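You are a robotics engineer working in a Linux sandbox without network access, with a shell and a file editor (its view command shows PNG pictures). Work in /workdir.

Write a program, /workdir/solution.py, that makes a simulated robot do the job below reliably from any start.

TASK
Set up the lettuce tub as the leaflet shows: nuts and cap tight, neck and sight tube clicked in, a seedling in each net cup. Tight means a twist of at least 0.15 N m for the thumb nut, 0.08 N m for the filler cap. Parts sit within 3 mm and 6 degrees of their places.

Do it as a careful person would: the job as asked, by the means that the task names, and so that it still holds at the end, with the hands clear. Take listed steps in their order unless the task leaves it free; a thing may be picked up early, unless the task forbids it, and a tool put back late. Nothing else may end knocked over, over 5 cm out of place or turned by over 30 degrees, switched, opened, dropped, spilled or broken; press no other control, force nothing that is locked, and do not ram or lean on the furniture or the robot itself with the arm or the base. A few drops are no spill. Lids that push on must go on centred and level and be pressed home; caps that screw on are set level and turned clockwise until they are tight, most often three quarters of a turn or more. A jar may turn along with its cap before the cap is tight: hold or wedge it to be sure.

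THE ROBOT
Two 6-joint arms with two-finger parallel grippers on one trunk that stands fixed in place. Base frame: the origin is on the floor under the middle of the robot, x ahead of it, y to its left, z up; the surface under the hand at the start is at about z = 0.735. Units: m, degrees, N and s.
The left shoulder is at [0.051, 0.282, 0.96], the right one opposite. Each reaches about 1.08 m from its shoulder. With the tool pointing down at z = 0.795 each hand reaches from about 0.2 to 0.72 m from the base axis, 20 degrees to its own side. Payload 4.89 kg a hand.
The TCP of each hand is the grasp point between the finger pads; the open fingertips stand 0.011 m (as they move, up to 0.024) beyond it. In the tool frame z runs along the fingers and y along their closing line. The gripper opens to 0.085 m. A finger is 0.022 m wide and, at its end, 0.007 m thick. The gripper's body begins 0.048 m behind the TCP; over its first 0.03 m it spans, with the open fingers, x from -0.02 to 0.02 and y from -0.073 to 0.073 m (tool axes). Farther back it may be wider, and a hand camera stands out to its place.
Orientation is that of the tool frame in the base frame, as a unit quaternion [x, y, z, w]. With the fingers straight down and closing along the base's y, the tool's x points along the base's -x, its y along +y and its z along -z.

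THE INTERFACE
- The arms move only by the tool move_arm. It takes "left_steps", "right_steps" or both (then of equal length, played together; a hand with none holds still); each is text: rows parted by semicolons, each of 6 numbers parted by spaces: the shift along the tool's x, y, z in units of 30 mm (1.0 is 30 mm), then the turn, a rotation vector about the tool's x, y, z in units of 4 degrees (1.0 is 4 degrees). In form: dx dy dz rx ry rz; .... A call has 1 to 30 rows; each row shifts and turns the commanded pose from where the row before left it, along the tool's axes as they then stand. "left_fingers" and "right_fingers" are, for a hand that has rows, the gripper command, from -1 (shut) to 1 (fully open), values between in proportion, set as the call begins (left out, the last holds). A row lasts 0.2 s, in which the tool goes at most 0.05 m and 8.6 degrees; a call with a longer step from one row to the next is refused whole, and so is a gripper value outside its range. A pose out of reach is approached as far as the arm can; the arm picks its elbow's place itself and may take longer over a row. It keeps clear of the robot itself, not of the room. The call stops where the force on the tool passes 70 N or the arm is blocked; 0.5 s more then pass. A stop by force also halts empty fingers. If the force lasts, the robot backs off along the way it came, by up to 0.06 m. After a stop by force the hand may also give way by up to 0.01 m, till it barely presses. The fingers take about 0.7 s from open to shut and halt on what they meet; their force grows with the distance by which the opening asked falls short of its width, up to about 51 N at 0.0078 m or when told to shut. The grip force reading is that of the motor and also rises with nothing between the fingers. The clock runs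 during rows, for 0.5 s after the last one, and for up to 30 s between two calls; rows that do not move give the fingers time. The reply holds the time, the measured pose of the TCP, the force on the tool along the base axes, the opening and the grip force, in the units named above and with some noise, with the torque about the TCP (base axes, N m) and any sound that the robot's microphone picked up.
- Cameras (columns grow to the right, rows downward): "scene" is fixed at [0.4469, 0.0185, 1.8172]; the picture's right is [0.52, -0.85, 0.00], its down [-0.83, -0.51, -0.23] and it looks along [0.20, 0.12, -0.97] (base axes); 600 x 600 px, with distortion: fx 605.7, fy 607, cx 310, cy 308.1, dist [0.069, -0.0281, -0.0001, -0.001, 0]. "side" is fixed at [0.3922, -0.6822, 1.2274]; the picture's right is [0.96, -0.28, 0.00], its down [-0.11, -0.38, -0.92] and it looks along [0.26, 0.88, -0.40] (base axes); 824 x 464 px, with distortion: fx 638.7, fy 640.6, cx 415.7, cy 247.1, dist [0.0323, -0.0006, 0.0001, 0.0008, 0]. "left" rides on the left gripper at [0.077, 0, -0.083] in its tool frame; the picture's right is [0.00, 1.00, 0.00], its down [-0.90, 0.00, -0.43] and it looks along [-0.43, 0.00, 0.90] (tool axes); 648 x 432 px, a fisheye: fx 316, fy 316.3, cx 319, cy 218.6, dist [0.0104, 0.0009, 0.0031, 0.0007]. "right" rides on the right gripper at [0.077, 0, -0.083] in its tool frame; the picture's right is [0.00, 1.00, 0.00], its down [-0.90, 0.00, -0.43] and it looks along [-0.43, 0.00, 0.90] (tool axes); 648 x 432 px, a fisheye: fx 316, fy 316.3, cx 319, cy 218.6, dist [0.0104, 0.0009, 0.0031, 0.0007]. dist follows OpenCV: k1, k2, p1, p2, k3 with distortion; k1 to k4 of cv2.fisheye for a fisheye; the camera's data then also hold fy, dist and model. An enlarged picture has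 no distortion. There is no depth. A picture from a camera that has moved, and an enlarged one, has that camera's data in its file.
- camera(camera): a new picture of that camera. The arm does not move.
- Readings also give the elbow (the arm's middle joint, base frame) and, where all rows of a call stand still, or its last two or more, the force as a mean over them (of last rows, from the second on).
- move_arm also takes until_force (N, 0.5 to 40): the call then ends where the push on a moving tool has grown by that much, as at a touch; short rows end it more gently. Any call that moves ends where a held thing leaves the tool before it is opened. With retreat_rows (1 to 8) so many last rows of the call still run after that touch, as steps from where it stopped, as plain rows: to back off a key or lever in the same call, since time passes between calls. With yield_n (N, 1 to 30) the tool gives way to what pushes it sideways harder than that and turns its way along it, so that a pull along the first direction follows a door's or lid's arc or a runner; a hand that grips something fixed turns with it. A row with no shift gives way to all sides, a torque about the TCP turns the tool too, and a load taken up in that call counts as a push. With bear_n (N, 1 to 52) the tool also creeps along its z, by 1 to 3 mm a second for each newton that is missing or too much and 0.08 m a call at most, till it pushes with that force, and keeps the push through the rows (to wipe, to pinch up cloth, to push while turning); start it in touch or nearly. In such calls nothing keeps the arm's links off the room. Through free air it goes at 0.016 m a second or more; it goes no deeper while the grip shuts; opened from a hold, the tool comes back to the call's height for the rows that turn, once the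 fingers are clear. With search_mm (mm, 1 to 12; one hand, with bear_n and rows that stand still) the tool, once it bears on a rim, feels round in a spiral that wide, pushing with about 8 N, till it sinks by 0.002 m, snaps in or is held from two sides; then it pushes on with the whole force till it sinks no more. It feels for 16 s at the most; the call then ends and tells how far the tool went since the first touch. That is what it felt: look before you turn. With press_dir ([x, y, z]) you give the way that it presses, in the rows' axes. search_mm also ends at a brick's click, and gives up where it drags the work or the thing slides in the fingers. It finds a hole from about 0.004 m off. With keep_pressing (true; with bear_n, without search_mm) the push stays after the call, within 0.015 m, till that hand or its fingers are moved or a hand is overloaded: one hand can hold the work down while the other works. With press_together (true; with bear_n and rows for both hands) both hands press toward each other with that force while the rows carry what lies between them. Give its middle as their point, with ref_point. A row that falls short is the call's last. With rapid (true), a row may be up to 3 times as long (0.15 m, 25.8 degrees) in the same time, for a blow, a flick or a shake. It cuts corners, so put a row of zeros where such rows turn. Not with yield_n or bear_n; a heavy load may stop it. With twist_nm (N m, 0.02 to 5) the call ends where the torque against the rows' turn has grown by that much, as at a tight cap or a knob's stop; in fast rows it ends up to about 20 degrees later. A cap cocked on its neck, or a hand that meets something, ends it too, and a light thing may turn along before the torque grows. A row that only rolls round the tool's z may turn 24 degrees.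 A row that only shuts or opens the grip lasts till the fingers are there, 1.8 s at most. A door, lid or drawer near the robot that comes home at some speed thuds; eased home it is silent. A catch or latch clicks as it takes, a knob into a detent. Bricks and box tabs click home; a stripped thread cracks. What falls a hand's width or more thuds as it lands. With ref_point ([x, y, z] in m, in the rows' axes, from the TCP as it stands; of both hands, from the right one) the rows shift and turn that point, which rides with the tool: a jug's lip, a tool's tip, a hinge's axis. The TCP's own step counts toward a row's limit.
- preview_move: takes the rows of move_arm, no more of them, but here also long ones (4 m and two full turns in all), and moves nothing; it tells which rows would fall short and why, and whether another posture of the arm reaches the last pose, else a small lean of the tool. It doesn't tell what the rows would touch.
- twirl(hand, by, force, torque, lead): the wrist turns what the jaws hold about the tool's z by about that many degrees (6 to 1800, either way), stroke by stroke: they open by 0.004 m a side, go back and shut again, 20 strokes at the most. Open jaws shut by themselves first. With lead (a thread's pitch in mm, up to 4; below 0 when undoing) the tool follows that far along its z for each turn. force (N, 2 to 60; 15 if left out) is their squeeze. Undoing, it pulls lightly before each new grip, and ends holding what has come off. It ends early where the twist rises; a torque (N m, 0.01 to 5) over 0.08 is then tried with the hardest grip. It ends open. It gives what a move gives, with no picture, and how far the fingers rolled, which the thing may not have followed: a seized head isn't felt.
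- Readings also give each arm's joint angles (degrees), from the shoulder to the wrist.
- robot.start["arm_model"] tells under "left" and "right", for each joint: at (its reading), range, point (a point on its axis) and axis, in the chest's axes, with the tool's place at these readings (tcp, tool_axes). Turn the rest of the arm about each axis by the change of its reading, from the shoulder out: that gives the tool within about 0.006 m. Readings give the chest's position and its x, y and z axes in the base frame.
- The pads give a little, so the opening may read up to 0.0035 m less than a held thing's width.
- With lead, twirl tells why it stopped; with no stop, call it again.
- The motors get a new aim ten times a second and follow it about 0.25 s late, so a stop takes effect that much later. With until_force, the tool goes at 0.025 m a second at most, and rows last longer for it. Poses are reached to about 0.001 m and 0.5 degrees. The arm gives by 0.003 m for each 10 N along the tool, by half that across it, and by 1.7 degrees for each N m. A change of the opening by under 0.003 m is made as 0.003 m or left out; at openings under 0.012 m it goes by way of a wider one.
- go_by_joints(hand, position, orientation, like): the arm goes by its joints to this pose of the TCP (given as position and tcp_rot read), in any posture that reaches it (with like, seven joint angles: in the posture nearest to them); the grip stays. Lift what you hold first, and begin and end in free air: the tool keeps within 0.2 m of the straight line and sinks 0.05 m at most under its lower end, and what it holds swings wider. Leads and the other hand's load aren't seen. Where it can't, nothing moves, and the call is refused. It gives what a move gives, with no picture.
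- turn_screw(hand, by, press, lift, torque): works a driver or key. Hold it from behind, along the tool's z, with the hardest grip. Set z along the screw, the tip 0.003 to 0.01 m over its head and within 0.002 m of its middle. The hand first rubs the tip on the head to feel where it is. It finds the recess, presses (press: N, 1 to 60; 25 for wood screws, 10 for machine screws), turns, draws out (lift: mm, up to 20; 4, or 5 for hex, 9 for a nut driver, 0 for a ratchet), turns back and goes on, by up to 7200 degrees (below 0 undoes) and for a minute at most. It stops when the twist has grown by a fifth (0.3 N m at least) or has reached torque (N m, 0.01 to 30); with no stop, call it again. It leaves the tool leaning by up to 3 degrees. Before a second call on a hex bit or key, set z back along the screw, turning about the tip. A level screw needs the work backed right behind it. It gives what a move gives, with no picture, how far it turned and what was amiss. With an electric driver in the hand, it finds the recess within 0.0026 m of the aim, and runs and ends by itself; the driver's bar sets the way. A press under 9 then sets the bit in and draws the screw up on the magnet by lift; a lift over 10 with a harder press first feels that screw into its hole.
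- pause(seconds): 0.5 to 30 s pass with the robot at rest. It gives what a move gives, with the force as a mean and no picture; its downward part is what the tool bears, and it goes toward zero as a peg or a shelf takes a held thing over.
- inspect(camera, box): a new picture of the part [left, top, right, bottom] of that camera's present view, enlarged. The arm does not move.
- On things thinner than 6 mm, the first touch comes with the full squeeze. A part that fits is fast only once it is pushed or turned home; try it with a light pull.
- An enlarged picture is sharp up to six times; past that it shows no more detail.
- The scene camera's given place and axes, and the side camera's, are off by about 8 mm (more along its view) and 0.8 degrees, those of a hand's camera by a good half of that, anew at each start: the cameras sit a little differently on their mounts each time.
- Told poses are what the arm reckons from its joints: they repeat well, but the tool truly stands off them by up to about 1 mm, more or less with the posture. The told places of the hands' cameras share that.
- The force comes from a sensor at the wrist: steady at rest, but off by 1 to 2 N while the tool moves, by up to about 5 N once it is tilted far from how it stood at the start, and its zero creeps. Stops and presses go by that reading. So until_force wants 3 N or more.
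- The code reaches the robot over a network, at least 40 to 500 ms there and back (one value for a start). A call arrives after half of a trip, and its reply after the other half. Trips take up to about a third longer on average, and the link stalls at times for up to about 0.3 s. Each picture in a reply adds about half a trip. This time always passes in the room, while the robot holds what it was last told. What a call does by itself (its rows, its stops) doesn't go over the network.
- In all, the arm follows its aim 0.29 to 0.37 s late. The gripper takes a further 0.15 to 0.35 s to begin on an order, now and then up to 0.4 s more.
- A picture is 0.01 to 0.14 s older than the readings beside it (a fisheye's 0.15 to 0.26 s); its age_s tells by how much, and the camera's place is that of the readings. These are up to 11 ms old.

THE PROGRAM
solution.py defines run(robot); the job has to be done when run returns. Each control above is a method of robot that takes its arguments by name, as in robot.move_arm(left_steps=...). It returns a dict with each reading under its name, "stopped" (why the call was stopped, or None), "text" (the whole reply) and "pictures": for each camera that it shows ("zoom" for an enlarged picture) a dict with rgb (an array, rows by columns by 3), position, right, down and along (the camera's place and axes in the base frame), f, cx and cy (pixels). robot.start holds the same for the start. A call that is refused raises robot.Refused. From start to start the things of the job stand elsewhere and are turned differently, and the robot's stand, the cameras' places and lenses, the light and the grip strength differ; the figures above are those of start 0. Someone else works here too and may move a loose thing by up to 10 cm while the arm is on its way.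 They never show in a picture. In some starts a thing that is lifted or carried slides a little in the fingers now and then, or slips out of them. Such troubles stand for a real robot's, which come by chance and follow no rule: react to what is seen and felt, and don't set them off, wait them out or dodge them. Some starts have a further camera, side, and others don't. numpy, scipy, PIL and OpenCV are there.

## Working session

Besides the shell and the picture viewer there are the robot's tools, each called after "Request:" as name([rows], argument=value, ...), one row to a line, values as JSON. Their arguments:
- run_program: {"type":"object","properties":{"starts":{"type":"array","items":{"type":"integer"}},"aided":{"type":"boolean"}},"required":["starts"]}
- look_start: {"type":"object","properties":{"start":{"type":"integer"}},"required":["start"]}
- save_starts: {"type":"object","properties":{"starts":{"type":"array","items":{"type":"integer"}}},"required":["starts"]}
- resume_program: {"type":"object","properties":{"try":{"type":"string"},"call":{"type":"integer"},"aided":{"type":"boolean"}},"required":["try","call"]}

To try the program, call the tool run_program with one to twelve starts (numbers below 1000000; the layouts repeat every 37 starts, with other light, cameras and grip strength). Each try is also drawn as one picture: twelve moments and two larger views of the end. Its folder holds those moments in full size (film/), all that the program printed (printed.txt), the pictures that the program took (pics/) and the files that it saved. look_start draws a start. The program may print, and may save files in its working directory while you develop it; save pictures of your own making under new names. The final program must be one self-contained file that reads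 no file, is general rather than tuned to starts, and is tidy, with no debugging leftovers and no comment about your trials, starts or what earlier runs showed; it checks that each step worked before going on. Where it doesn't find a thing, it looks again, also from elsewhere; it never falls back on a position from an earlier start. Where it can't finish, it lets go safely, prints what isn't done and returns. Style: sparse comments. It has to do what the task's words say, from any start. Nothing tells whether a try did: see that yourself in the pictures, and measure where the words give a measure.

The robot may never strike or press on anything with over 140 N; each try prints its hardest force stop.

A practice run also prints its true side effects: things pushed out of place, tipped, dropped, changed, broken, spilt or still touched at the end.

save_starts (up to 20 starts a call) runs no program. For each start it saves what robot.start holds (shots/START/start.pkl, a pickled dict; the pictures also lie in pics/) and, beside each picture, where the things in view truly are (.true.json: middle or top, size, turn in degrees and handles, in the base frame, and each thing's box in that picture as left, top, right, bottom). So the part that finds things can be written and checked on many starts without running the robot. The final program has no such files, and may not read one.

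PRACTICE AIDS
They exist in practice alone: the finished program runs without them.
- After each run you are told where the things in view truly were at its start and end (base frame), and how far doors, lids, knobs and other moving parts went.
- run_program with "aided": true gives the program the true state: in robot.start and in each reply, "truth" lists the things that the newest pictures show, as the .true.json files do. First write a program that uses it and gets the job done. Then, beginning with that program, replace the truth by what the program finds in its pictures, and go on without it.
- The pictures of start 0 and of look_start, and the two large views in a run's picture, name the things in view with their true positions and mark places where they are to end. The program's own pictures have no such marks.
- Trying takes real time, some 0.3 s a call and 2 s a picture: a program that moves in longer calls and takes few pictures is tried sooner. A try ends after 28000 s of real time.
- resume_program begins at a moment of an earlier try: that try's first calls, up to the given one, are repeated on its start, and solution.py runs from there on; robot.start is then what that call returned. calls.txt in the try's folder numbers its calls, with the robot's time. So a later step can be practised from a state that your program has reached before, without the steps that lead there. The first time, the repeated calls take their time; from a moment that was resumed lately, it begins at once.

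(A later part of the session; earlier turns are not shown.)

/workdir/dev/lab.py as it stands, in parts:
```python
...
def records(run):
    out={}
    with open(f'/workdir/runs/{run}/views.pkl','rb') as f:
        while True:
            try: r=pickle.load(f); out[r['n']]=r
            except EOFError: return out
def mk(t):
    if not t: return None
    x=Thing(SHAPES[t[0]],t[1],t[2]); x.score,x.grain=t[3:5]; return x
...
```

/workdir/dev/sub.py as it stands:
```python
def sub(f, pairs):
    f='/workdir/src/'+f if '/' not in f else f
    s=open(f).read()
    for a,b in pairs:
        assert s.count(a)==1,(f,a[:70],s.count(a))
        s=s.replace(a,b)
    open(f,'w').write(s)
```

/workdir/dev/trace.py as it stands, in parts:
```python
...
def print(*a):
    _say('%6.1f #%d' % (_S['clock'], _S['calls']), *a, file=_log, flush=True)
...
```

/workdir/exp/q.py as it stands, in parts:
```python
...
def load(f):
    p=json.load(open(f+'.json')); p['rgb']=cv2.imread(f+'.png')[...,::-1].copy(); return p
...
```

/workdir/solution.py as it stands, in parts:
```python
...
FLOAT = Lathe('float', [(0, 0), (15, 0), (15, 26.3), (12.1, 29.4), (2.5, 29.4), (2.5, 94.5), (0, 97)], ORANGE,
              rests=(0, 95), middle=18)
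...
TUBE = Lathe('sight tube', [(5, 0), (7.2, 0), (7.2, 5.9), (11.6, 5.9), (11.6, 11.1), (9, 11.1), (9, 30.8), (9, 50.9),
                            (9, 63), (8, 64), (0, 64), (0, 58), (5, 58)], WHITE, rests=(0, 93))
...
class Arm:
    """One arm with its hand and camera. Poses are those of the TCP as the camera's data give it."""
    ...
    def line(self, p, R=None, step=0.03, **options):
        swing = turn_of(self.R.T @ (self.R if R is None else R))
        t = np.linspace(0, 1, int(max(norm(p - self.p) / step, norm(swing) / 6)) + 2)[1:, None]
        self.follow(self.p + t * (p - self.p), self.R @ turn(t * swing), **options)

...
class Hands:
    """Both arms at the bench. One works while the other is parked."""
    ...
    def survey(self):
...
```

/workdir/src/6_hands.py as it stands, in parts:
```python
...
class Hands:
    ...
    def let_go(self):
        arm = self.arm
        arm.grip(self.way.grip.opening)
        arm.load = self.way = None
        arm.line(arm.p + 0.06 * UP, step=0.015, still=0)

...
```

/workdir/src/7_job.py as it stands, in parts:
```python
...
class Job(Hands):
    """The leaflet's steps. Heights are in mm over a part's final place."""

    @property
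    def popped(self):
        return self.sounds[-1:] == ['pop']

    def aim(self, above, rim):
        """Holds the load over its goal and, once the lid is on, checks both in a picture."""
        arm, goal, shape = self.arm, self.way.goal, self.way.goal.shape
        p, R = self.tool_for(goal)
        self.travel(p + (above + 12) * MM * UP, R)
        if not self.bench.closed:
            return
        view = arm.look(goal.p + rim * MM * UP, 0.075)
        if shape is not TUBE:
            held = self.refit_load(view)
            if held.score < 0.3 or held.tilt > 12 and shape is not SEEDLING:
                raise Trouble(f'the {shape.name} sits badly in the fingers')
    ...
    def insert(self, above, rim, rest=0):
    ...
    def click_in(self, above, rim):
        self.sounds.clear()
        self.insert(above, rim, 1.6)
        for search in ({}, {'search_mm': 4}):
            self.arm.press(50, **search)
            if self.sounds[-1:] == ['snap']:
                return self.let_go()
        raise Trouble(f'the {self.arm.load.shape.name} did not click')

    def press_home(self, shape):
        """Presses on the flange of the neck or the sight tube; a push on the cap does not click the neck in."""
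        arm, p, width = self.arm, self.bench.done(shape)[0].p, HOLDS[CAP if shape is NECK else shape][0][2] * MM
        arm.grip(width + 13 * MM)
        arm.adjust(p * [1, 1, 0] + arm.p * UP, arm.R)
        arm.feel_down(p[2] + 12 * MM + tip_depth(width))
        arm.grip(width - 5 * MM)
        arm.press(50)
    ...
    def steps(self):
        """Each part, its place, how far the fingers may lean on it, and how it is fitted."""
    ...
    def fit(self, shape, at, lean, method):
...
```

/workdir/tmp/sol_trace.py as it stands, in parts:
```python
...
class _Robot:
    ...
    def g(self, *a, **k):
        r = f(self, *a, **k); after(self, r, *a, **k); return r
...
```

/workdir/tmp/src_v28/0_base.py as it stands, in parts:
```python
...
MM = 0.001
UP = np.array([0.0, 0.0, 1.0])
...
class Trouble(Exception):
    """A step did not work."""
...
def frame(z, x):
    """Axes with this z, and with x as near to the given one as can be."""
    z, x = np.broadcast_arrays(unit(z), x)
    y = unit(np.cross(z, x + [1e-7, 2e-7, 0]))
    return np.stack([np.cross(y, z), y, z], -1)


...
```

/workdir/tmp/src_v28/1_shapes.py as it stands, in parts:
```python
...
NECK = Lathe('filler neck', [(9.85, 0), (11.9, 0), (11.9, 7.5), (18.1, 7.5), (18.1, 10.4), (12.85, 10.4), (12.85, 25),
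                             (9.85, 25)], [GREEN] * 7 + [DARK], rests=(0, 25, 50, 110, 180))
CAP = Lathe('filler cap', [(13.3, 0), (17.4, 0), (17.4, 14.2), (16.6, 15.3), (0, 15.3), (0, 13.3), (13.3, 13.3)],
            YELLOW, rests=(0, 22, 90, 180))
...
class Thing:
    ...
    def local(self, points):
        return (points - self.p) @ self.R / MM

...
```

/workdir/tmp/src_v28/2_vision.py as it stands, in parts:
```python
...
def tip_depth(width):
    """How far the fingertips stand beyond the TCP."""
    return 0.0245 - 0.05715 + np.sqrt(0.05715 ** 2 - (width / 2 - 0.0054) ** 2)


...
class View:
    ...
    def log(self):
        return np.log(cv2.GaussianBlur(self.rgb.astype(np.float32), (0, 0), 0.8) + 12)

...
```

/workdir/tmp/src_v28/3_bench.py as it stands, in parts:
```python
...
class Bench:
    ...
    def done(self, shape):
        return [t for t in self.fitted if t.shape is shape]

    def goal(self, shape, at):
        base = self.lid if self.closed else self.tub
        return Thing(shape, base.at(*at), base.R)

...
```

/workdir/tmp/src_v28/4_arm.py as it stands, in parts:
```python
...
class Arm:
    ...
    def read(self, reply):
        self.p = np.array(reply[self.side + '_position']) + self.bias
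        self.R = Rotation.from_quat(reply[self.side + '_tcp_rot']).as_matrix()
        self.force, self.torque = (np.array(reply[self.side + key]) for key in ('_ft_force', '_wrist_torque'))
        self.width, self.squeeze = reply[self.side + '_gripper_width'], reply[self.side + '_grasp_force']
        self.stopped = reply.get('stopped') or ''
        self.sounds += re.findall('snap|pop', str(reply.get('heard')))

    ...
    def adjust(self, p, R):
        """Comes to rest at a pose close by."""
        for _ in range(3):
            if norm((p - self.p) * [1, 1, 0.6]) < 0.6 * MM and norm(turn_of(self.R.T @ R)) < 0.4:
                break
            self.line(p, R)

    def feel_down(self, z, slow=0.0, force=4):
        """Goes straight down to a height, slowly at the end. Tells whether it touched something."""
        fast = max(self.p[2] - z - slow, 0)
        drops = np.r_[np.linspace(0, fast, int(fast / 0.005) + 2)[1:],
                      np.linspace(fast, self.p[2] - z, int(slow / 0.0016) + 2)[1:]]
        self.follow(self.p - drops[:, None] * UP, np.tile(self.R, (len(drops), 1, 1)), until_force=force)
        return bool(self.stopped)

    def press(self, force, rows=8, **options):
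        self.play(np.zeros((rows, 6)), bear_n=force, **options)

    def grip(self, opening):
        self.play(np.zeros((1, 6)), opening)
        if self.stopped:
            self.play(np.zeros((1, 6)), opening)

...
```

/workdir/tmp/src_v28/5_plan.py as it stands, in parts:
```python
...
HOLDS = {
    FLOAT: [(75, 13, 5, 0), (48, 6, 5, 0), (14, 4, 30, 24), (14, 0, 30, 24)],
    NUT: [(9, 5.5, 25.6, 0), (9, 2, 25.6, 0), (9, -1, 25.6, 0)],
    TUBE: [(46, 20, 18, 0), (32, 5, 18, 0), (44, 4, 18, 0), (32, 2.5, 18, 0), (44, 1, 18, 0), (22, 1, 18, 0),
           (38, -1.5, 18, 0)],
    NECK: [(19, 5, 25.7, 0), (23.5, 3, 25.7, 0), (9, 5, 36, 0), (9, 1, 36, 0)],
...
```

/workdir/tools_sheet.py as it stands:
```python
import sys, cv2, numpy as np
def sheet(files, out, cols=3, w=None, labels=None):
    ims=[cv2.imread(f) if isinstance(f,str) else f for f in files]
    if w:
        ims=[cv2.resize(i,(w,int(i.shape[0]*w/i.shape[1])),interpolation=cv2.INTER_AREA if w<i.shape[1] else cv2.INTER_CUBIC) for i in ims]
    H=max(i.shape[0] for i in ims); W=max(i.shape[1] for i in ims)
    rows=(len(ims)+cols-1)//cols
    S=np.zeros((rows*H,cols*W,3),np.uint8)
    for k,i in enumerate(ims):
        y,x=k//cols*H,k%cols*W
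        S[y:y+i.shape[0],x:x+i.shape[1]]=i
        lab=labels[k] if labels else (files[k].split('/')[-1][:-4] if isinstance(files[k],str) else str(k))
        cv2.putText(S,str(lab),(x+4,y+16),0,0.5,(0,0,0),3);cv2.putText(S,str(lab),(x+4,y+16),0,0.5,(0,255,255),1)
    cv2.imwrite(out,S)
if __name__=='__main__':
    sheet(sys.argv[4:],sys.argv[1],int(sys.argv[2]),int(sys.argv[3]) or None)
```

```bash
cd /workdir && python3 - <<'E'
exec(open('dev/sub.py').read())
sub('7_job.py',[
('''    @property
    def popped(self):
        return self.sounds[-1:] == ['pop']
''','''    @property
    def popped(self):
        return self.sounds[-1:] == ['pop']

    @property
    def clicked(self):
        return self.sounds[-1:] == ['snap']
'''),
('''        self.sounds.clear()
        self.insert(above, rim, 1.6)
        for search in ({}, {'search_mm': 4}):
            self.arm.press(50, **search)
            if self.sounds[-1:] == ['snap']:
                return self.let_go()
        raise Trouble(f'the {self.arm.load.shape.name} did not click')

    def press_home(self, shape):
        """Presses on the flange of the neck or the sight tube; a push on the cap does not click the neck in."""
        arm, p, width = self.arm, self.bench.done(shape)[0].p, HOLDS[CAP if shape is NECK else shape][0][2] * MM
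        arm.grip(width + 13 * MM)
        arm.adjust(p * [1, 1, 0] + arm.p * UP, arm.R)
        arm.feel_down(p[2] + 12 * MM + tip_depth(width))
''','''        arm, goal = self.arm, self.way.goal
        self.sounds.clear()
        self.insert(above, rim, 1.6)
        p, R = arm.p, arm.R
        arm.press(50)
        for _ in range(2):
            if not self.clicked:
                self.press_home(goal, p)
        if self.clicked:
            return self.let_go()
        arm.adjust(p, R)
        arm.grip(self.way.grip.ask)
        raise Trouble(f'the {goal.shape.name} did not click')

    def press_home(self, part, over):
        """Presses on the flange of the neck or the sight tube; a push on the cap does not click the neck in."""
        arm, width = self.arm, HOLDS[CAP if part in self.bench.done(NECK) else part.shape][0][2] * MM
        arm.grip(width + 13 * MM)
        arm.adjust(over * [1, 1, 0] + arm.p * UP, frame(-UP, arm.R[:, 0]))
        arm.feel_down(part.p[2] + (12 if width > 0.03 else 14) * MM + tip_depth(width))
'''),
])
E
sed -n '/def screw_on/,/def steps/p' src/7_job.py | grep -n press_home; grep -n press_home src/7_job.py
```

```text
11:                self.press_home(NECK)
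86:                self.press_home(goal, p)
93:    def press_home(self, part, over):
114:                self.press_home(NECK)
200:                self.press_home(part.shape)
```

```bash
cd /workdir && python3 - <<'E'
exec(open('dev/sub.py').read())
sub('7_job.py',[
('self.press_home(goal, p)','self.press_home(goal)'),
('''    def press_home(self, part, over):
        """Presses on the flange of the neck or the sight tube; a push on the cap does not click the neck in."""
        arm, width = self.arm, HOLDS[CAP if part in self.bench.done(NECK) else part.shape][0][2] * MM
        arm.grip(width + 13 * MM)
        arm.adjust(over * [1, 1, 0] + arm.p * UP, frame(-UP, arm.R[:, 0]))
        arm.feel_down(part.p[2] + (12 if width > 0.03 else 14) * MM + tip_depth(width))
''','''    def press_home(self, part):
        """Presses on the flange of the neck or the sight tube; a push on the cap does not click the neck in."""
        arm, capped = self.arm, part in self.bench.done(NECK)
        width = HOLDS[CAP if capped else part.shape][0][2] * MM
        arm.grip(width + 13 * MM)
        arm.adjust(part.p * [1, 1, 0] + arm.p * UP, arm.R)
        arm.feel_down(part.p[2] + (12 if capped else 14.5) * MM + tip_depth(width))
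'''),
('self.press_home(NECK)','self.press_home(*self.bench.done(NECK))'),
('self.press_home(part.shape)','self.press_home(part)'),
])
E
cat > dev/x_slide.py <<'E'

# ======== experiment: long parts are held as if they had slid; the first press on tube and neck is too weak ========
_X = dict(seen=set(), weak=False)
_lift = Hands.lift
def _l(self):
    arm, s = self.arm, self.arm.load.shape
    k = int(abs(self.bench.tub.p[1] * 1e3 + self.bench.tub.p[0] * 2e3) / 50 + 0.5)
    if s in (FLOAT, TUBE)[:1 + k % 2] and s not in _X['seen'] and self.way.grip.lean == 0 and self.way.goal.p[2] > self.bench.tub.p[2] - 0.07:
        _X['seen'].add(s); d = (24, 12, 29)[k % 3] * MM; print('EMULATED slide', s.name, d / MM)
        arm.grip(self.way.grip.opening); arm.line(arm.p + d * UP); arm.grip(0)
    _lift(self)
Hands.lift = _l
_click, _press = Job.click_in, Arm.press
def _ck(self, *a): _X['weak'] = True; _click(self, *a)
def _pr(self, force, *a, **k):
    if force == 50 and _X['weak']: force, _X['weak'] = 10, False
    _press(self, force, *a, **k)
Job.click_in, Arm.press = _ck, _pr
def _asm(self):
    self.survey(); steps = list(self.steps())
    for s in steps[:7]: self.fit(*s); print('TRIAL fit', s[0].name, self.sounds)
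Job.assemble = _asm
E
./build.sh dev/trace.py dev/x_slide.py && python3 -c "import ast;ast.parse(open('solution.py').read())" && awk 'length>120{print FILENAME": "FNR}' src/*.py
```

```text
1870 solution.py
```

Request:
run_program(starts=[78,91,54,40,80,58], aided=true)

```text
start 78: the program ran to its end; ended at 979 s after 276 calls; force stops 0; side effects: none; picture: runs/043_start78/film.png
truly, at the start (base frame, m): level float middle [0.425, -0.058, 0.783], turned 111.0 degrees; holed tub lid middle [0.655, 0.56, 0.77], turned 0.0 degrees; net cup middle [0.538, 0.003, 0.767], turned 5.0 degrees; lettuce seedling middle [0.78, 0.454, 0.786], turned -90.0 degrees; net cup middle [0.623, -0.044, 0.767], turned -82.0 degrees; lettuce seedling middle [0.781, 0.384, 0.786], turned -23.0 degrees; net cup middle [0.441, 0.009, 0.758], turned 12.0 degrees; lettuce seedling middle [0.781, 0.316, 0.786], turned 44.0 degrees; net cup middle [0.695, 0.065, 0.767], turned -90.0 degrees; lettuce seedling middle [0.78, 0.246, 0.786], turned 111.0 degrees; net cup middle [0.695, -0.02, 0.767], turned -90.0 degrees; lettuce seedling middle [0.779, 0.175, 0.786], turned 178.0 degrees; net cup middle [0.695, -0.105, 0.767], turned -90.0 degrees; lettuce seedling middle [0.78, 0.104, 0.786], turned -115.0 degrees; thumb nut middle [0.354, 0.008, 0.742], turned 56.0 degrees; thumb nut middle [0.481, -0.145, 0.744], turned 19.0 degrees
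truly, at the end (base frame, m): level float middle [0.557, 0.179, 0.796], turned 128.0 degrees; holed tub lid middle [0.61, 0.279, 0.83], turned -90.0 degrees; net cup middle [0.538, 0.003, 0.767], turned 5.0 degrees; lettuce seedling middle [0.78, 0.454, 0.786], turned -90.0 degrees; net cup middle [0.623, -0.044, 0.767], turned -82.0 degrees; lettuce seedling middle [0.781, 0.384, 0.786], turned -23.0 degrees; net cup middle [0.441, 0.009, 0.758], turned 12.0 degrees; lettuce seedling middle [0.781, 0.316, 0.786], turned 44.0 degrees; net cup middle [0.695, 0.065, 0.767], turned -90.0 degrees; lettuce seedling middle [0.78, 0.246, 0.786], turned 111.0 degrees; net cup middle [0.695, -0.02, 0.767], turned -90.0 degrees; lettuce seedling middle [0.779, 0.175, 0.786], turned 178.0 degrees; net cup middle [0.695, -0.105, 0.767], turned -90.0 degrees; lettuce seedling middle [0.78, 0.104, 0.786], turned -115.0 degrees; thumb nut middle [0.61, 0.407, 0.827], turned 101.0 degrees; thumb nut middle [0.609, 0.151, 0.827], turned 18.0 degrees

start 91: the program ran to its end; ended at 1216 s after 399 calls; force stops 0; side effects: none; picture: runs/043_start91/film.png
truly, at the start (base frame, m): level float middle [0.587, -0.001, 0.792], turned -167.0 degrees; holed tub lid middle [0.705, 0.51, 0.77], turned 0.0 degrees; net cup middle [0.549, -0.164, 0.767], turned 107.0 degrees; lettuce seedling middle [0.83, 0.404, 0.786], turned -90.0 degrees; net cup middle [0.66, -0.059, 0.767], turned 106.0 degrees; lettuce seedling middle [0.831, 0.334, 0.786], turned -23.0 degrees; net cup middle [0.432, 0.018, 0.758], turned 82.0 degrees; lettuce seedling middle [0.831, 0.266, 0.786], turned 44.0 degrees; net cup middle [0.757, 0.028, 0.767], turned 57.0 degrees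; lettuce seedling middle [0.83, 0.196, 0.786], turned 111.0 degrees; net cup middle [0.745, -0.07, 0.767], turned -90.0 degrees; lettuce seedling middle [0.829, 0.125, 0.786], turned 178.0 degrees; net cup middle [0.745, -0.155, 0.767], turned -90.0 degrees; lettuce seedling middle [0.83, 0.054, 0.786], turned -115.0 degrees; thumb nut middle [0.58, -0.08, 0.751], turned -134.0 degrees; thumb nut middle [0.526, -0.002, 0.742], turned -72.0 degrees
truly, at the end (base frame, m): level float middle [0.608, 0.129, 0.796], turned 176.0 degrees; holed tub lid middle [0.661, 0.229, 0.83], turned -90.0 degrees; net cup middle [0.549, -0.164, 0.767], turned 107.0 degrees; lettuce seedling middle [0.83, 0.403, 0.786], turned -90.0 degrees; net cup middle [0.66, -0.059, 0.767], turned 106.0 degrees; lettuce seedling middle [0.831, 0.334, 0.786], turned -23.0 degrees; net cup middle [0.432, 0.018, 0.758], turned 82.0 degrees; lettuce seedling middle [0.831, 0.265, 0.786], turned 44.0 degrees; net cup middle [0.757, 0.028, 0.767], turned 57.0 degrees; lettuce seedling middle [0.83, 0.196, 0.786], turned 111.0 degrees; net cup middle [0.745, -0.07, 0.767], turned -90.0 degrees; lettuce seedling middle [0.829, 0.125, 0.786], turned 178.0 degrees; net cup middle [0.745, -0.155, 0.767], turned -90.0 degrees; lettuce seedling middle [0.829, 0.054, 0.786], turned -115.0 degrees; thumb nut middle [0.66, 0.357, 0.827], turned -162.0 degrees; thumb nut middle [0.661, 0.101, 0.827], turned -52.0 degrees

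start 54: the program ran to its end; ended at 1714 s after 619 calls; force stops 0; side effects: none; picture: runs/043_start54/film.png
truly, at the start (base frame, m): level float middle [0.587, -0.001, 0.792], turned -167.0 degrees; holed tub lid middle [0.705, 0.51, 0.77], turned 0.0 degrees; net cup middle [0.549, -0.164, 0.767], turned 107.0 degrees; lettuce seedling middle [0.83, 0.404, 0.786], turned -90.0 degrees; net cup middle [0.66, -0.059, 0.767], turned 106.0 degrees; lettuce seedling middle [0.831, 0.334, 0.786], turned -23.0 degrees; net cup middle [0.432, 0.018, 0.758], turned 82.0 degrees; lettuce seedling middle [0.831, 0.266, 0.786], turned 44.0 degrees; net cup middle [0.757, 0.028, 0.767], turned 57.0 degrees; lettuce seedling middle [0.83, 0.196, 0.786], turned 111.0 degrees; net cup middle [0.745, -0.07, 0.767], turned -90.0 degrees; lettuce seedling middle [0.829, 0.125, 0.786], turned 178.0 degrees; net cup middle [0.745, -0.155, 0.767], turned -90.0 degrees; lettuce seedling middle [0.83, 0.054, 0.786], turned -115.0 degrees; thumb nut middle [0.58, -0.08, 0.751], turned -134.0 degrees; thumb nut middle [0.526, -0.002, 0.742], turned -72.0 degrees
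truly, at the end (base frame, m): level float middle [0.611, 0.133, 0.798], turned -147.0 degrees; holed tub lid middle [0.659, 0.229, 0.83], turned -90.0 degrees; net cup middle [0.549, -0.164, 0.767], turned 107.0 degrees; lettuce seedling middle [0.83, 0.404, 0.786], turned -90.0 degrees; net cup middle [0.66, -0.059, 0.767], turned 106.0 degrees; lettuce seedling middle [0.831, 0.335, 0.786], turned -23.0 degrees; net cup middle [0.432, 0.018, 0.758], turned 82.0 degrees; lettuce seedling middle [0.831, 0.266, 0.786], turned 44.0 degrees; net cup middle [0.757, 0.028, 0.767], turned 57.0 degrees; lettuce seedling middle [0.829, 0.196, 0.786], turned 111.0 degrees; net cup middle [0.745, -0.07, 0.767], turned -90.0 degrees; lettuce seedling middle [0.829, 0.125, 0.786], turned 178.0 degrees; net cup middle [0.745, -0.155, 0.767], turned -90.0 degrees; lettuce seedling middle [0.829, 0.054, 0.786], turned -115.0 degrees; thumb nut middle [0.661, 0.103, 0.827], turned 169.0 degrees; thumb nut middle [0.66, 0.359, 0.827], turned -88.0 degrees

start 40: the program ran to its end; ended at 1000 s after 331 calls; force stops 0; side effects: none; picture: runs/043_start40/film.png
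truly, at the start (base frame, m): level float middle [0.356, -0.01, 0.783], turned 4.0 degrees; holed tub lid middle [0.655, 0.51, 0.77], turned 0.0 degrees; net cup middle [0.592, -0.033, 0.767], turned 160.0 degrees; lettuce seedling middle [0.78, 0.404, 0.786], turned -90.0 degrees; net cup middle [0.422, -0.013, 0.758], turned -166.0 degrees; lettuce seedling middle [0.781, 0.335, 0.786], turned -23.0 degrees; net cup middle [0.651, -0.157, 0.767], turned 45.0 degrees; lettuce seedling middle [0.781, 0.266, 0.786], turned 44.0 degrees; net cup middle [0.684, 0.026, 0.767], turned -72.0 degrees; lettuce seedling middle [0.78, 0.196, 0.786], turned 111.0 degrees; net cup middle [0.723, -0.06, 0.767], turned 96.0 degrees; lettuce seedling middle [0.779, 0.125, 0.786], turned 178.0 degrees; net cup middle [0.739, -0.168, 0.767], turned -122.0 degrees; lettuce seedling middle [0.779, 0.054, 0.786], turned -115.0 degrees; thumb nut middle [0.555, -0.118, 0.751], turned 118.0 degrees; thumb nut middle [0.507, 0.011, 0.751], turned -109.0 degrees
truly, at the end (base frame, m): level float middle [0.559, 0.129, 0.796], turned -23.0 degrees; holed tub lid middle [0.611, 0.228, 0.83], turned -90.0 degrees; net cup middle [0.592, -0.033, 0.767], turned 160.0 degrees; lettuce seedling middle [0.78, 0.404, 0.786], turned -90.0 degrees; net cup middle [0.422, -0.013, 0.758], turned -166.0 degrees; lettuce seedling middle [0.781, 0.334, 0.786], turned -23.0 degrees; net cup middle [0.651, -0.157, 0.767], turned 45.0 degrees; lettuce seedling middle [0.781, 0.266, 0.786], turned 44.0 degrees; net cup middle [0.684, 0.026, 0.767], turned -72.0 degrees; lettuce seedling middle [0.78, 0.196, 0.786], turned 111.0 degrees; net cup middle [0.723, -0.06, 0.767], turned 96.0 degrees;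 lettuce seedling middle [0.779, 0.125, 0.786], turned 178.0 degrees; net cup middle [0.739, -0.168, 0.767], turned -122.0 degrees; lettuce seedling middle [0.78, 0.054, 0.786], turned -115.0 degrees; thumb nut middle [0.611, 0.101, 0.827], turned 79.0 degrees; thumb nut middle [0.611, 0.357, 0.827], turned -82.0 degrees

start 80: the program ran to its end; ended at 1110 s after 300 calls; force stops 0; side effects: none; picture: runs/043_start80/film.png
truly, at the start (base frame, m): level float middle [0.574, -0.177, 0.749], turned -90.0 degrees; holed tub lid middle [0.805, 0.46, 0.77], turned 0.0 degrees; net cup middle [0.735, -0.041, 0.767], turned 86.0 degrees; lettuce seedling middle [0.93, 0.354, 0.786], turned -90.0 degrees; net cup middle [0.76, -0.12, 0.767], turned -90.0 degrees; lettuce seedling middle [0.931, 0.284, 0.786], turned -23.0 degrees; net cup middle [0.76, -0.205, 0.767], turned -90.0 degrees; lettuce seedling middle [0.931, 0.216, 0.786], turned 44.0 degrees; net cup middle [0.845, -0.035, 0.767], turned -90.0 degrees; lettuce seedling middle [0.93, 0.146, 0.786], turned 111.0 degrees; net cup middle [0.845, -0.12, 0.767], turned -90.0 degrees; lettuce seedling middle [0.929, 0.075, 0.786], turned 178.0 degrees; net cup middle [0.845, -0.205, 0.767], turned -90.0 degrees; lettuce seedling middle [0.929, 0.004, 0.786], turned -115.0 degrees; thumb nut middle [0.504, -0.163, 0.742], turned -32.0 degrees; thumb nut middle [0.684, -0.236, 0.751], turned -68.0 degrees
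truly, at the end (base frame, m): level float middle [0.708, 0.079, 0.796], turned -79.0 degrees; holed tub lid middle [0.761, 0.178, 0.83], turned -89.0 degrees; net cup middle [0.735, -0.041, 0.767], turned 86.0 degrees; lettuce seedling middle [0.93, 0.354, 0.786], turned -90.0 degrees; net cup middle [0.76, -0.12, 0.767], turned -90.0 degrees; lettuce seedling middle [0.931, 0.284, 0.786], turned -23.0 degrees; net cup middle [0.76, -0.205, 0.767], turned -90.0 degrees; lettuce seedling middle [0.931, 0.216, 0.786], turned 44.0 degrees; net cup middle [0.845, -0.035, 0.767], turned -90.0 degrees; lettuce seedling middle [0.93, 0.146, 0.786], turned 111.0 degrees; net cup middle [0.845, -0.12, 0.767], turned -90.0 degrees; lettuce seedling middle [0.929, 0.075, 0.786], turned 178.0 degrees; net cup middle [0.845, -0.205, 0.767], turned -90.0 degrees; lettuce seedling middle [0.93, 0.004, 0.786], turned -115.0 degrees; thumb nut middle [0.76, 0.307, 0.827], turned -33.0 degrees; thumb nut middle [0.761, 0.051, 0.827], turned -143.0 degrees

start 58: the program ran to its end; ended at 1060 s after 310 calls; force stops 0; side effects: none; picture: runs/043_start58/film.png
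truly, at the start (base frame, m): level float middle [0.601, -0.252, 0.792], turned 170.0 degrees; holed tub lid middle [0.705, 0.36, 0.77], turned 0.0 degrees; net cup middle [0.66, -0.135, 0.767], turned -90.0 degrees; lettuce seedling middle [0.83, 0.254, 0.786], turned -90.0 degrees; net cup middle [0.66, -0.22, 0.767], turned -90.0 degrees; lettuce seedling middle [0.79, 0.184, 0.786], turned -65.0 degrees; net cup middle [0.464, -0.168, 0.758], turned 108.0 degrees; lettuce seedling middle [0.831, 0.116, 0.786], turned 44.0 degrees; net cup middle [0.745, -0.135, 0.767], turned -90.0 degrees; lettuce seedling middle [0.83, 0.046, 0.786], turned 111.0 degrees; net cup middle [0.769, -0.206, 0.767], turned 79.0 degrees; lettuce seedling middle [0.829, -0.025, 0.786], turned 178.0 degrees; net cup middle [0.745, -0.305, 0.767], turned -90.0 degrees; lettuce seedling middle [0.829, -0.096, 0.786], turned -115.0 degrees; thumb nut middle [0.559, -0.177, 0.751], turned -69.0 degrees; thumb nut middle [0.517, -0.319, 0.742], turned -38.0 degrees
truly, at the end (base frame, m): level float middle [0.608, -0.019, 0.796], turned 173.0 degrees; holed tub lid middle [0.662, 0.079, 0.83], turned -90.0 degrees; net cup middle [0.66, -0.135, 0.767], turned -90.0 degrees; lettuce seedling middle [0.83, 0.254, 0.786], turned -90.0 degrees; net cup middle [0.66, -0.22, 0.767], turned -90.0 degrees; lettuce seedling middle [0.79, 0.184, 0.786], turned -65.0 degrees; net cup middle [0.464, -0.168, 0.758], turned 108.0 degrees; lettuce seedling middle [0.831, 0.116, 0.786], turned 44.0 degrees; net cup middle [0.745, -0.135, 0.767], turned -90.0 degrees; lettuce seedling middle [0.83, 0.046, 0.786], turned 111.0 degrees; net cup middle [0.769, -0.206, 0.767], turned 79.0 degrees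; lettuce seedling middle [0.829, -0.025, 0.786], turned 178.0 degrees; net cup middle [0.745, -0.305, 0.767], turned -90.0 degrees; lettuce seedling middle [0.83, -0.096, 0.786], turned -115.0 degrees; thumb nut middle [0.66, -0.048, 0.827], turned -70.0 degrees; thumb nut middle [0.662, 0.208, 0.827], turned -24.0 degrees
```

```bash
cd /workdir && cat > dev/g.sh <<'E'
#!/bin/sh
# g.sh RUN from to PATTERN [W]
awk -v a=$2 -v b=$3 '{for(i=1;i<=2;i++) if ($i ~ /^#[0-9]+$/) {n=substr($i,2)+0; if (n>=a && n<=b) print; break}}' runs/$1/log.txt | grep -E "$4" | sed "s/  */ /g; s/stopped in row [0-9]* ([a-z]* hand): //; s/the force on the tool changed by as much as.*/TOUCH/; s/'//g; s/the [a-z]* tool went since the first touch/went/; s/it sank and bears again, or is held from two/SANK/" | cut -c1-${5:-170}
E
chmod +x dev/g.sh; for s in 78 91 54 40 80 58; do echo == $s; dev/g.sh 043_start$s 0 999 'EMUL|Trying|TRIAL fit (sight|fill)|bear_n.: (10|50)|inplace|Stopped' 130; done
```

```text
== 78
 87.6 #48 EMULATED slide float 24.0
 96.0 #53 Trying again: the hand did not arrive (the held thing left the tool; the commanded pose is now the measured one).
 106.9 #60 inplace float@[ -51.8 -100.1 -66.5] t0 s0.00 [ 0.16 -0.06 -0. ] False view 23
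 150.5 #81 inplace float@[-51.8 -99.9 -66.5] t0 s0.85 [0.19 0.07 0. ] True view 27
 153.8 #83 inplace float@[-52.7 -99.5 -66.5] t0 s0.85 [-0.68 0.53 0. ] True view 28
 #215 move l 8 {bear_n: 10} [ -52.5 -101.1 64.6] F [-1. 2. 8.] w17.3 g40.5 
 #219 move l 8 {bear_n: 50} [ -52.8 -101.2 34.1] F [-11. 5. 51.] w16.8 g19.3 HEARD snap
 783.5 #223 TRIAL fit sight tube [snap]
 #244 move r 8 {bear_n: 10} [ 52.8 -100.2 37.3] F [1. 0. 9.] w26.0 g40.4 
 #250 move r 8 {bear_n: 50} [ 53.2 -100.4 33. ] F [-8. -7. 50.] w25.5 g22.5 HEARD snap
 844.7 #254 TRIAL fit filler neck [snap]
 975.2 #275 TRIAL fit filler cap []
== 91
 72.7 #47 EMULATED slide float 12.0
 215.0 #71 Trying again: the float did not go in.
 230.6 #80 inplace float@[ -52. -100. -66.5] t0 s0.00 [-0.01 0.03 -0. ] False view 23
 264.8 #100 inplace float@[-50.6 -99.7 -66.5] t0 s0.86 [ 1.45 0.25 -0. ] True view 27
 267.5 #102 inplace float@[-52.8 -98.8 -66.5] t0 s0.83 [-0.77 1.17 0. ] True view 28
 758.0 #199 EMULATED slide sight tube 12.0
 847.1 #247 Trying again: the sight tube did not go in.
 #320 move l 8 {bear_n: 10} [ -52.5 -101.1 66.1] F [-1. -0. 9.] w17.5 g45.8 
 #327 move l 8 {bear_n: 50} [ -52.3 -101.2 34.2] F [-10. 7. 50.] w17.5 g27.1 HEARD snap
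1004.6 #331 TRIAL fit sight tube [snap]
 #354 move r 8 {bear_n: 10} [ 54.3 -98.7 37.7] F [-3. -2. 10.] w26.9 g45.4 
 #360 move r 8 {bear_n: 50} [ 53.8 -99.1 33.6] F [-10. -7. 50.] w26.9 g44.7 HEARD snap
1061.3 #364 TRIAL fit filler neck [snap]
1212.2 #398 TRIAL fit filler cap []
== 54
 94.0 #47 EMULATED slide float 12.0
 253.3 #76 Trying again: the float did not go in.
 272.9 #85 inplace float@[ -52.1 -100. -66.5] t0 s0.00 [-0.12 -0.01 0. ] False view 23
 315.6 #105 inplace float@[-50.6 -99.3 -66.5] t0 s0.84 [ 1.41 0.73 -0. ] True view 27
 319.2 #107 inplace float@[-52.3 -99.4 -66.5] t0 s0.85 [-0.26 0.56 -0. ] True view 28
 862.4 #203 EMULATED slide sight tube 12.0
 963.1 #246 Trying again: the sight tube did not go in.
 #269 move r 8 {bear_n: 10} [ -53.1 -101.5 66.6] F [-1. -1. 10.] w17.7 g39.2 
 #276 move r 8 {bear_n: 50} [ -52.8 -102.2 39.7] F [-12. -8. 50.] w21.7 g30.2 
 #283 move r 8 {bear_n: 50} [ -52.8 -102.2 39.8] F [-14. -11. 50.] w20.3 g29.9 
1056.0 #288 Trying again: the sight tube did not click.
1180.4 #352 Trying again: no sight tube is in sight.
1276.3 #400 Trying again: no sight tube is in sight.
1386.9 #455 Trying again: no sight tube is in sight.
1500.0 #512 Trying again: no sight tube is in sight.
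1611.8 #568 Trying again: no sight tube is in sight.
1711.2 #618 Trying again: no sight tube is in sight.
1711.2 #618 Stopped: the sight tube could not be fitted. Not fitted: sight tube, filler neck, filler cap, net cup, net cup, net cu
== 40
 75.5 #47 EMULATED slide float 29.0
 80.5 #51 Trying again: the float did not come up (the held thing left the tool; the commanded pose is now the measured one).
 90.6 #58 inplace float@[ -51.9 -100. -66.5] t0 s0.00 [ 0.09 -0.04 0. ] False view 23
 134.2 #83 inplace float@[-51.4 -99.8 -66.5] t0 s0.85 [ 0.63 0.2 -0. ] True view 27
 137.0 #85 inplace float@[-52.6 -99.4 -66.5] t0 s0.85 [-0.56 0.6 0. ] True view 28
 653.6 #194 EMULATED slide sight tube 29.0
 #204 move l 8 {bear_n: 10} [ -52.4 -102.8 53.8] F [-0. 2. 9.] w0.0 g32.7 
 #208 move l 8 {bear_n: 50} [ -52.1 -103. 29. ] F [-9. 5. 49.] w13.3 g1.5 
 #217 move l 8 {bear_n: 50} [ -52.1 -103.1 29. ] F [-12. 6. 50.] w13.3 g1.1 
 701.8 #221 Trying again: the sight tube did not click.
 #245 move l 8 {bear_n: 10} [ -50.9 -102.9 66. ] F [-1. 2. 10.] w17.7 g41.2 
 #249 move l 8 {bear_n: 50} [ -50.7 -102.8 33.7] F [-10. 6. 50.] w17.7 g17.0 HEARD snap
 759.0 #253 TRIAL fit sight tube [snap]
 #305 move l 8 {bear_n: 10} [ 53.9 -101.9 37.1] F [0. 3. 9.] w26.7 g40.6 
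 #309 move l 8 {bear_n: 50} [ 54.2 -101.9 32.6] F [-11. 8. 49.] w26.7 g21.8 HEARD snap
 880.1 #313 TRIAL fit filler neck [snap]
 997.5 #330 TRIAL fit filler cap []
== 80
 114.0 #61 EMULATED slide float 12.0
 266.8 #89 Trying again: the float did not go in.
 285.0 #98 inplace float@[-52.1 -99.9 -66.5] t0 s0.00 [-0.12 0.11 -0. ] False view 26
 317.6 #114 inplace float@[ -51.8 -100. -66.5] t0 s0.84 [0.25 0.01 0. ] True view 30
 320.7 #116 inplace float@[-53.4 -98.7 -66.5] t0 s0.86 [-1.43 1.28 0. ] True view 31
 #221 move r 8 {bear_n: 10} [ -50.5 -102.7 65.2] F [-2. -0. 8.] w18.0 g46.8 
 #225 move r 8 {bear_n: 50} [ -50.9 -102.6 35. ] F [-12. -7. 51.] w18.0 g20.0 
 878.4 #229 TRIAL fit sight tube [snap]
 #265 move l 8 {bear_n: 10} [ 54.2 -100.3 37.1] F [-1. -0. 10.] w25.6 g46.5 
 #272 move l 8 {bear_n: 50} [ 54.2 -100.6 32.4] F [-10. 4. 50.] w25.6 g24.0 HEARD snap
 973.2 #276 TRIAL fit filler neck [snap]
1106.9 #299 TRIAL fit filler cap []
== 58
 76.5 #48 EMULATED slide float 12.0
 230.6 #80 Trying again: the float did not go in.
 248.4 #89 inplace float@[ -51.9 -100. -66.5] t0 s0.00 [ 0.1 0.03 -0. ] False view 23
 285.7 #110 inplace float@[-51.2 -99.6 -66.5] t0 s0.85 [0.85 0.39 0. ] True view 27
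 288.5 #112 inplace float@[-52.7 -99.2 -66.5] t0 s0.85 [-0.7 0.84 0. ] True view 28
 #239 move r 8 {bear_n: 10} [ -48.8 -103.1 65.1] F [-3. -1. 10.] w17.5 g44.6 
 #243 move r 8 {bear_n: 50} [ -48.9 -103.1 34. ] F [-13. -7. 50.] w17.5 g19.3 HEARD snap
 855.0 #247 TRIAL fit sight tube [snap]
 #264 move r 8 {bear_n: 10} [ 56.4 -100.3 37.4] F [-3. -1. 10.] w27.0 g44.9 
 #271 move r 8 {bear_n: 50} [ 56.6 -100.6 32.9] F [-10. -5. 50.] w27.0 g27.5 HEARD snap
 903.9 #275 TRIAL fit filler neck [snap]
 #295 move r 8 {bear_n: 50} [ 55.5 -100.5 31.3] F [-12. -4. 50.] w34.6 g19.2 HEARD snap
 #303 move r 8 {bear_n: 50} [ 55.6 -100.8 29.9] F [-12. -7. 49.] w35.0 g20.4 HEARD snap
1056.5 #309 TRIAL fit filler cap [pop, snap, pop, snap]
```

```bash
cd /workdir && dev/g.sh 043_start54 198 300 'EMUL|Trying|plan|confirm|examine|track|until_force|bear_n|fingers.: -' 170; cat > dev/t_tmp.py <<'E'
exec(open('dev/lab.py').read())
recs=records('043_start54')
last=None
for n,r in recs.items():
    if not r['state']['bench'] or r['call']<100 or r['call']>330: continue
    tub=mk(r['state']['bench']['tub'])
    for t in r['truth'] or []:
        if 'float' in t['name']:
            c=tub.local(np.array(t['centre'])); print(n,r['call'],c.round(),t['tilt'],end=' | ')
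E
python3 dev/t_tmp.py
```

```text
 850.6 #198 confirm tube@[ 168.1 -289.4 -70. ] t0 s0.90 [ 1.87 -1.11 0. ] shows 1.00
 #202 move r 16 {until_force: 5} [ 167.9 -289.4 -5.8] F [-0. 0. 0.] w31.5 g0.0 
 #203 move r 1 {fingers: -1.0} [ 168. -289.4 -5.9] F [-0. 0. 0.] w17.7 g38.8 
 862.4 #203 EMULATED slide sight tube 12.0
 #204 move r 1 {fingers: -0.27} [ 168. -289.4 -5.9] F [-0. 1. 0.] w30.8 g0.1 
 #206 move r 1 {fingers: -1.0} [ 168.2 -289.7 6. ] F [-1. 1. 0.] w17.7 g38.6 
 875.5 #209 track [ 1.01 -1.8 0. ] yaw 0.46 view 45
 #211 move r 10 {until_force: 4} [ -52. -102.5 73.3] F [-1. 1. -0.] w17.7 g39.0 
 #212 move r 10 {until_force: 4} [ -51.9 -102.4 73.1] F [-1. 0. 1.] w17.7 g38.4 TOUCH
 #216 move r 10 {until_force: 4} [ -51.3 -102.7 73. ] F [-0. 0. 0.] w17.7 g38.5 TOUCH
 #220 move r 10 {until_force: 4} [ -52.8 -102.4 73.2] F [-0. 1. 1.] w17.7 g38.8 TOUCH
 #225 move r 10 {until_force: 4} [ -51.4 -103.1 73.2] F [-0. 2. 0.] w17.7 g38.0 TOUCH
 #228 move r 10 {until_force: 4} [ -51.7 -101.9 73.2] F [-0. 0. 1.] w17.7 g39.5 TOUCH
 #232 move r 10 {until_force: 4} [ -53.5 -102.7 73.5] F [0. 1. 0.] w17.7 g38.9 TOUCH
 #237 move r 10 {until_force: 4} [ -51. -103. 77.6] F [-0. 1. 0.] w17.7 g38.6 TOUCH
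 #241 move r 10 {until_force: 4} [ -52.5 -101.4 77.6] F [-0. 1. 1.] w17.7 g38.6 TOUCH
 #244 move r 10 {until_force: 4} [ -52.7 -103.2 73.5] F [-1. 1. 1.] w17.7 g38.7 TOUCH
 #245 move r 8 {bear_n: 8, search_mm: 4} [ -51.9 -100.9 71.4] F [ 1. -1. 9.] w17.3 g38.7 went: [0.0007, 0.0023, -0.0016]
 963.1 #246 Trying again: the sight tube did not go in.
 #249 move r 17 {until_force: 3} [ 169.5 -288.4 10. ] F [-0. 1. -0.] w17.3 g38.8 TOUCH
 #250 move r 1 {fingers: -0.27} [ 169.5 -288.4 10.1] F [ 0. 1. -0.] w31.2 g0.0 
 986.0 #257 examine tube@[ 168. -288.5 -70. ] t0 s0.97 -> tube@[ 168.2 -288.9 -70. ] t0 s0.94 [47, 48]
 986.0 #257 plan tube@[ 168.2 -288.9 -70. ] t0 s0.94 0 -> right lean 0 width 18 open 31 lack 0.0 cost 2.0 tube@[ -52.1 -102.6 0.1] t0 s0.00 0.2s
 #258 move r 8 {fingers: -0.27} [ 168.5 -289.3 49.3] F [-0. 1. 0.] w31.5 g0.1 
 989.7 #259 confirm tube@[ 169.1 -289.6 -70. ] t0 s0.92 [ 0.94 -0.7 0. ] shows 1.00
 #260 move r 16 {until_force: 5} [ 168.6 -289.6 -5.5] F [-0. 1. 0.] w31.5 g0.0 
 #261 move r 1 {fingers: -1.0} [ 168.6 -289.6 -5.4] F [0. 0. 0.] w18.1 g38.8 
1004.9 #264 track [-0.53 0.68 0. ] yaw 0.33 view 50
 #266 move r 10 {until_force: 4} [ -52.4 -102.3 73.8] F [-1. 1. 0.] w17.7 g39.1 
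 #268 move r 10 {until_force: 4} [ -53.2 -101.6 66.7] F [-0. 1. 0.] w17.7 g39.2 TOUCH
 #269 move r 8 {bear_n: 10} [ -53.1 -101.5 66.6] F [-1. -1. 10.] w17.7 g39.2 
 #270 move r 1 {fingers: -0.27} [ -53.1 -101.5 66.6] F [0. 1. 0.] w31.5 g0.0 
 #274 move r 9 {until_force: 4} [ -52.4 -102. 39.3] F [-0. 1. -0.] w31.5 g0.0 
 #275 move r 1 {fingers: -0.69} [ -52.5 -102.2 40.2] F [-0. 2. 2.] w21.7 g31.1 
 #276 move r 8 {bear_n: 50} [ -52.8 -102.2 39.7] F [-12. -8. 50.] w21.7 g30.2 
 #277 move r 1 {fingers: -0.27} [ -51.6 -102.5 39.8] F [-0. 0. -0.] w31.5 g0.1 
 #279 move r 1 {fingers: -0.27} [ -51.5 -101.9 55. ] F [-0. 0. -1.] w31.5 g0.0 
 #281 move r 7 {until_force: 4} [ -52.6 -102. 39.3] F [ 0. 1. -0.] w31.5 g0.1 
 #282 move r 1 {fingers: -0.69} [ -52.9 -102.1 40.3] F [-1. 0. 2.] w20.3 g30.4 
 #283 move r 8 {bear_n: 50} [ -52.8 -102.2 39.8] F [-14. -11. 50.] w20.3 g29.9 
 #284 move r 1 {fingers: -0.27} [ -52. -102. 39.8] F [-0. 0. -0.] w31.2 g0.0 
 #288 move r 1 {fingers: -1.0} [ -53. -101.8 66.6] F [-0. 1. -1.] w0.0 g28.6 
1056.0 #288 Trying again: the sight tube did not click.
 #290 move r 1 {fingers: -0.27} [ -53.4 -101.9 116.2] F [-0. 1. -1.] w30.8 g0.1 
27 105 [ -52. -101.  -20.] 0 | 28 107 [ -52. -101.  -20.] 0 | 29 110 [ -52. -101.  -20.] 0 | 30 112 [ -52. -101.  -20.] 0 | 31 114 [ -52. -101.  -20.] 0 | 32 131 [ -51. -103.  -20.] 0 | 33 133 [ -51. -103.  -20.] 0 | 34 135 [ -51. -103.  -20.] 0 | 35 137 [ -51. -103.  -20.] 0 | 36 139 [ -51. -103.  -20.] 0 | 37 150 [ -51. -103.  -20.] 0 | 38 164 [ -52. -103.  -20.] 0 | 39 166 [ -52. -103.  -20.] 0 | 40 168 [ -52. -103.  -20.] 0 | 41 173 [ -52. -103.  -20.] 0 | 42 193 [ -52. -103.  -20.] 0 | 43 195 [ -52. -103.  -20.] 0 | 44 198 [ -52. -103.  -20.] 0 | 45 209 [ -52. -103.  -20.] 0 | 46 253 [ -52. -102.  -20.] 0 | 47 255 [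 -52. -102.  -20.] 0 | 48 257 [ -52. -102.  -20.] 0 | 49 259 [ -52. -102.  -20.] 0 | 50 264 [ -52. -102.  -20.] 0 | 51 293 [-49. -98. -18.] 6 | 52 296 [-49. -98. -18.] 6 | 53 298 [-49. -98. -18.] 6 | 54 300 [-49. -98. -18.] 6 | 55 302 [-49. -98. -18.] 6 | 56 305 [-49. -98. -18.] 6 | 57 307 [-49. -98. -18.] 6 | 58 309 [-49. -98. -18.] 6 | 59 311 [-49. -98. -18.] 6 | 60 314 [-49. -98. -18.] 6 | 61 316 [-49. -98. -18.] 6 | 62 318 [-49. -98. -18.] 6 | 63 320 [-49. -98. -18.] 6 | 64 322 [-49. -98. -18.] 6 | 65 324 [-49. -98. -18.] 6 | 66 326 [-49. -98. -18.] 6 | 67 328 [-49. -98. -18.] 6 | 68 330 [-49. -98. -18.] 6 | 
```

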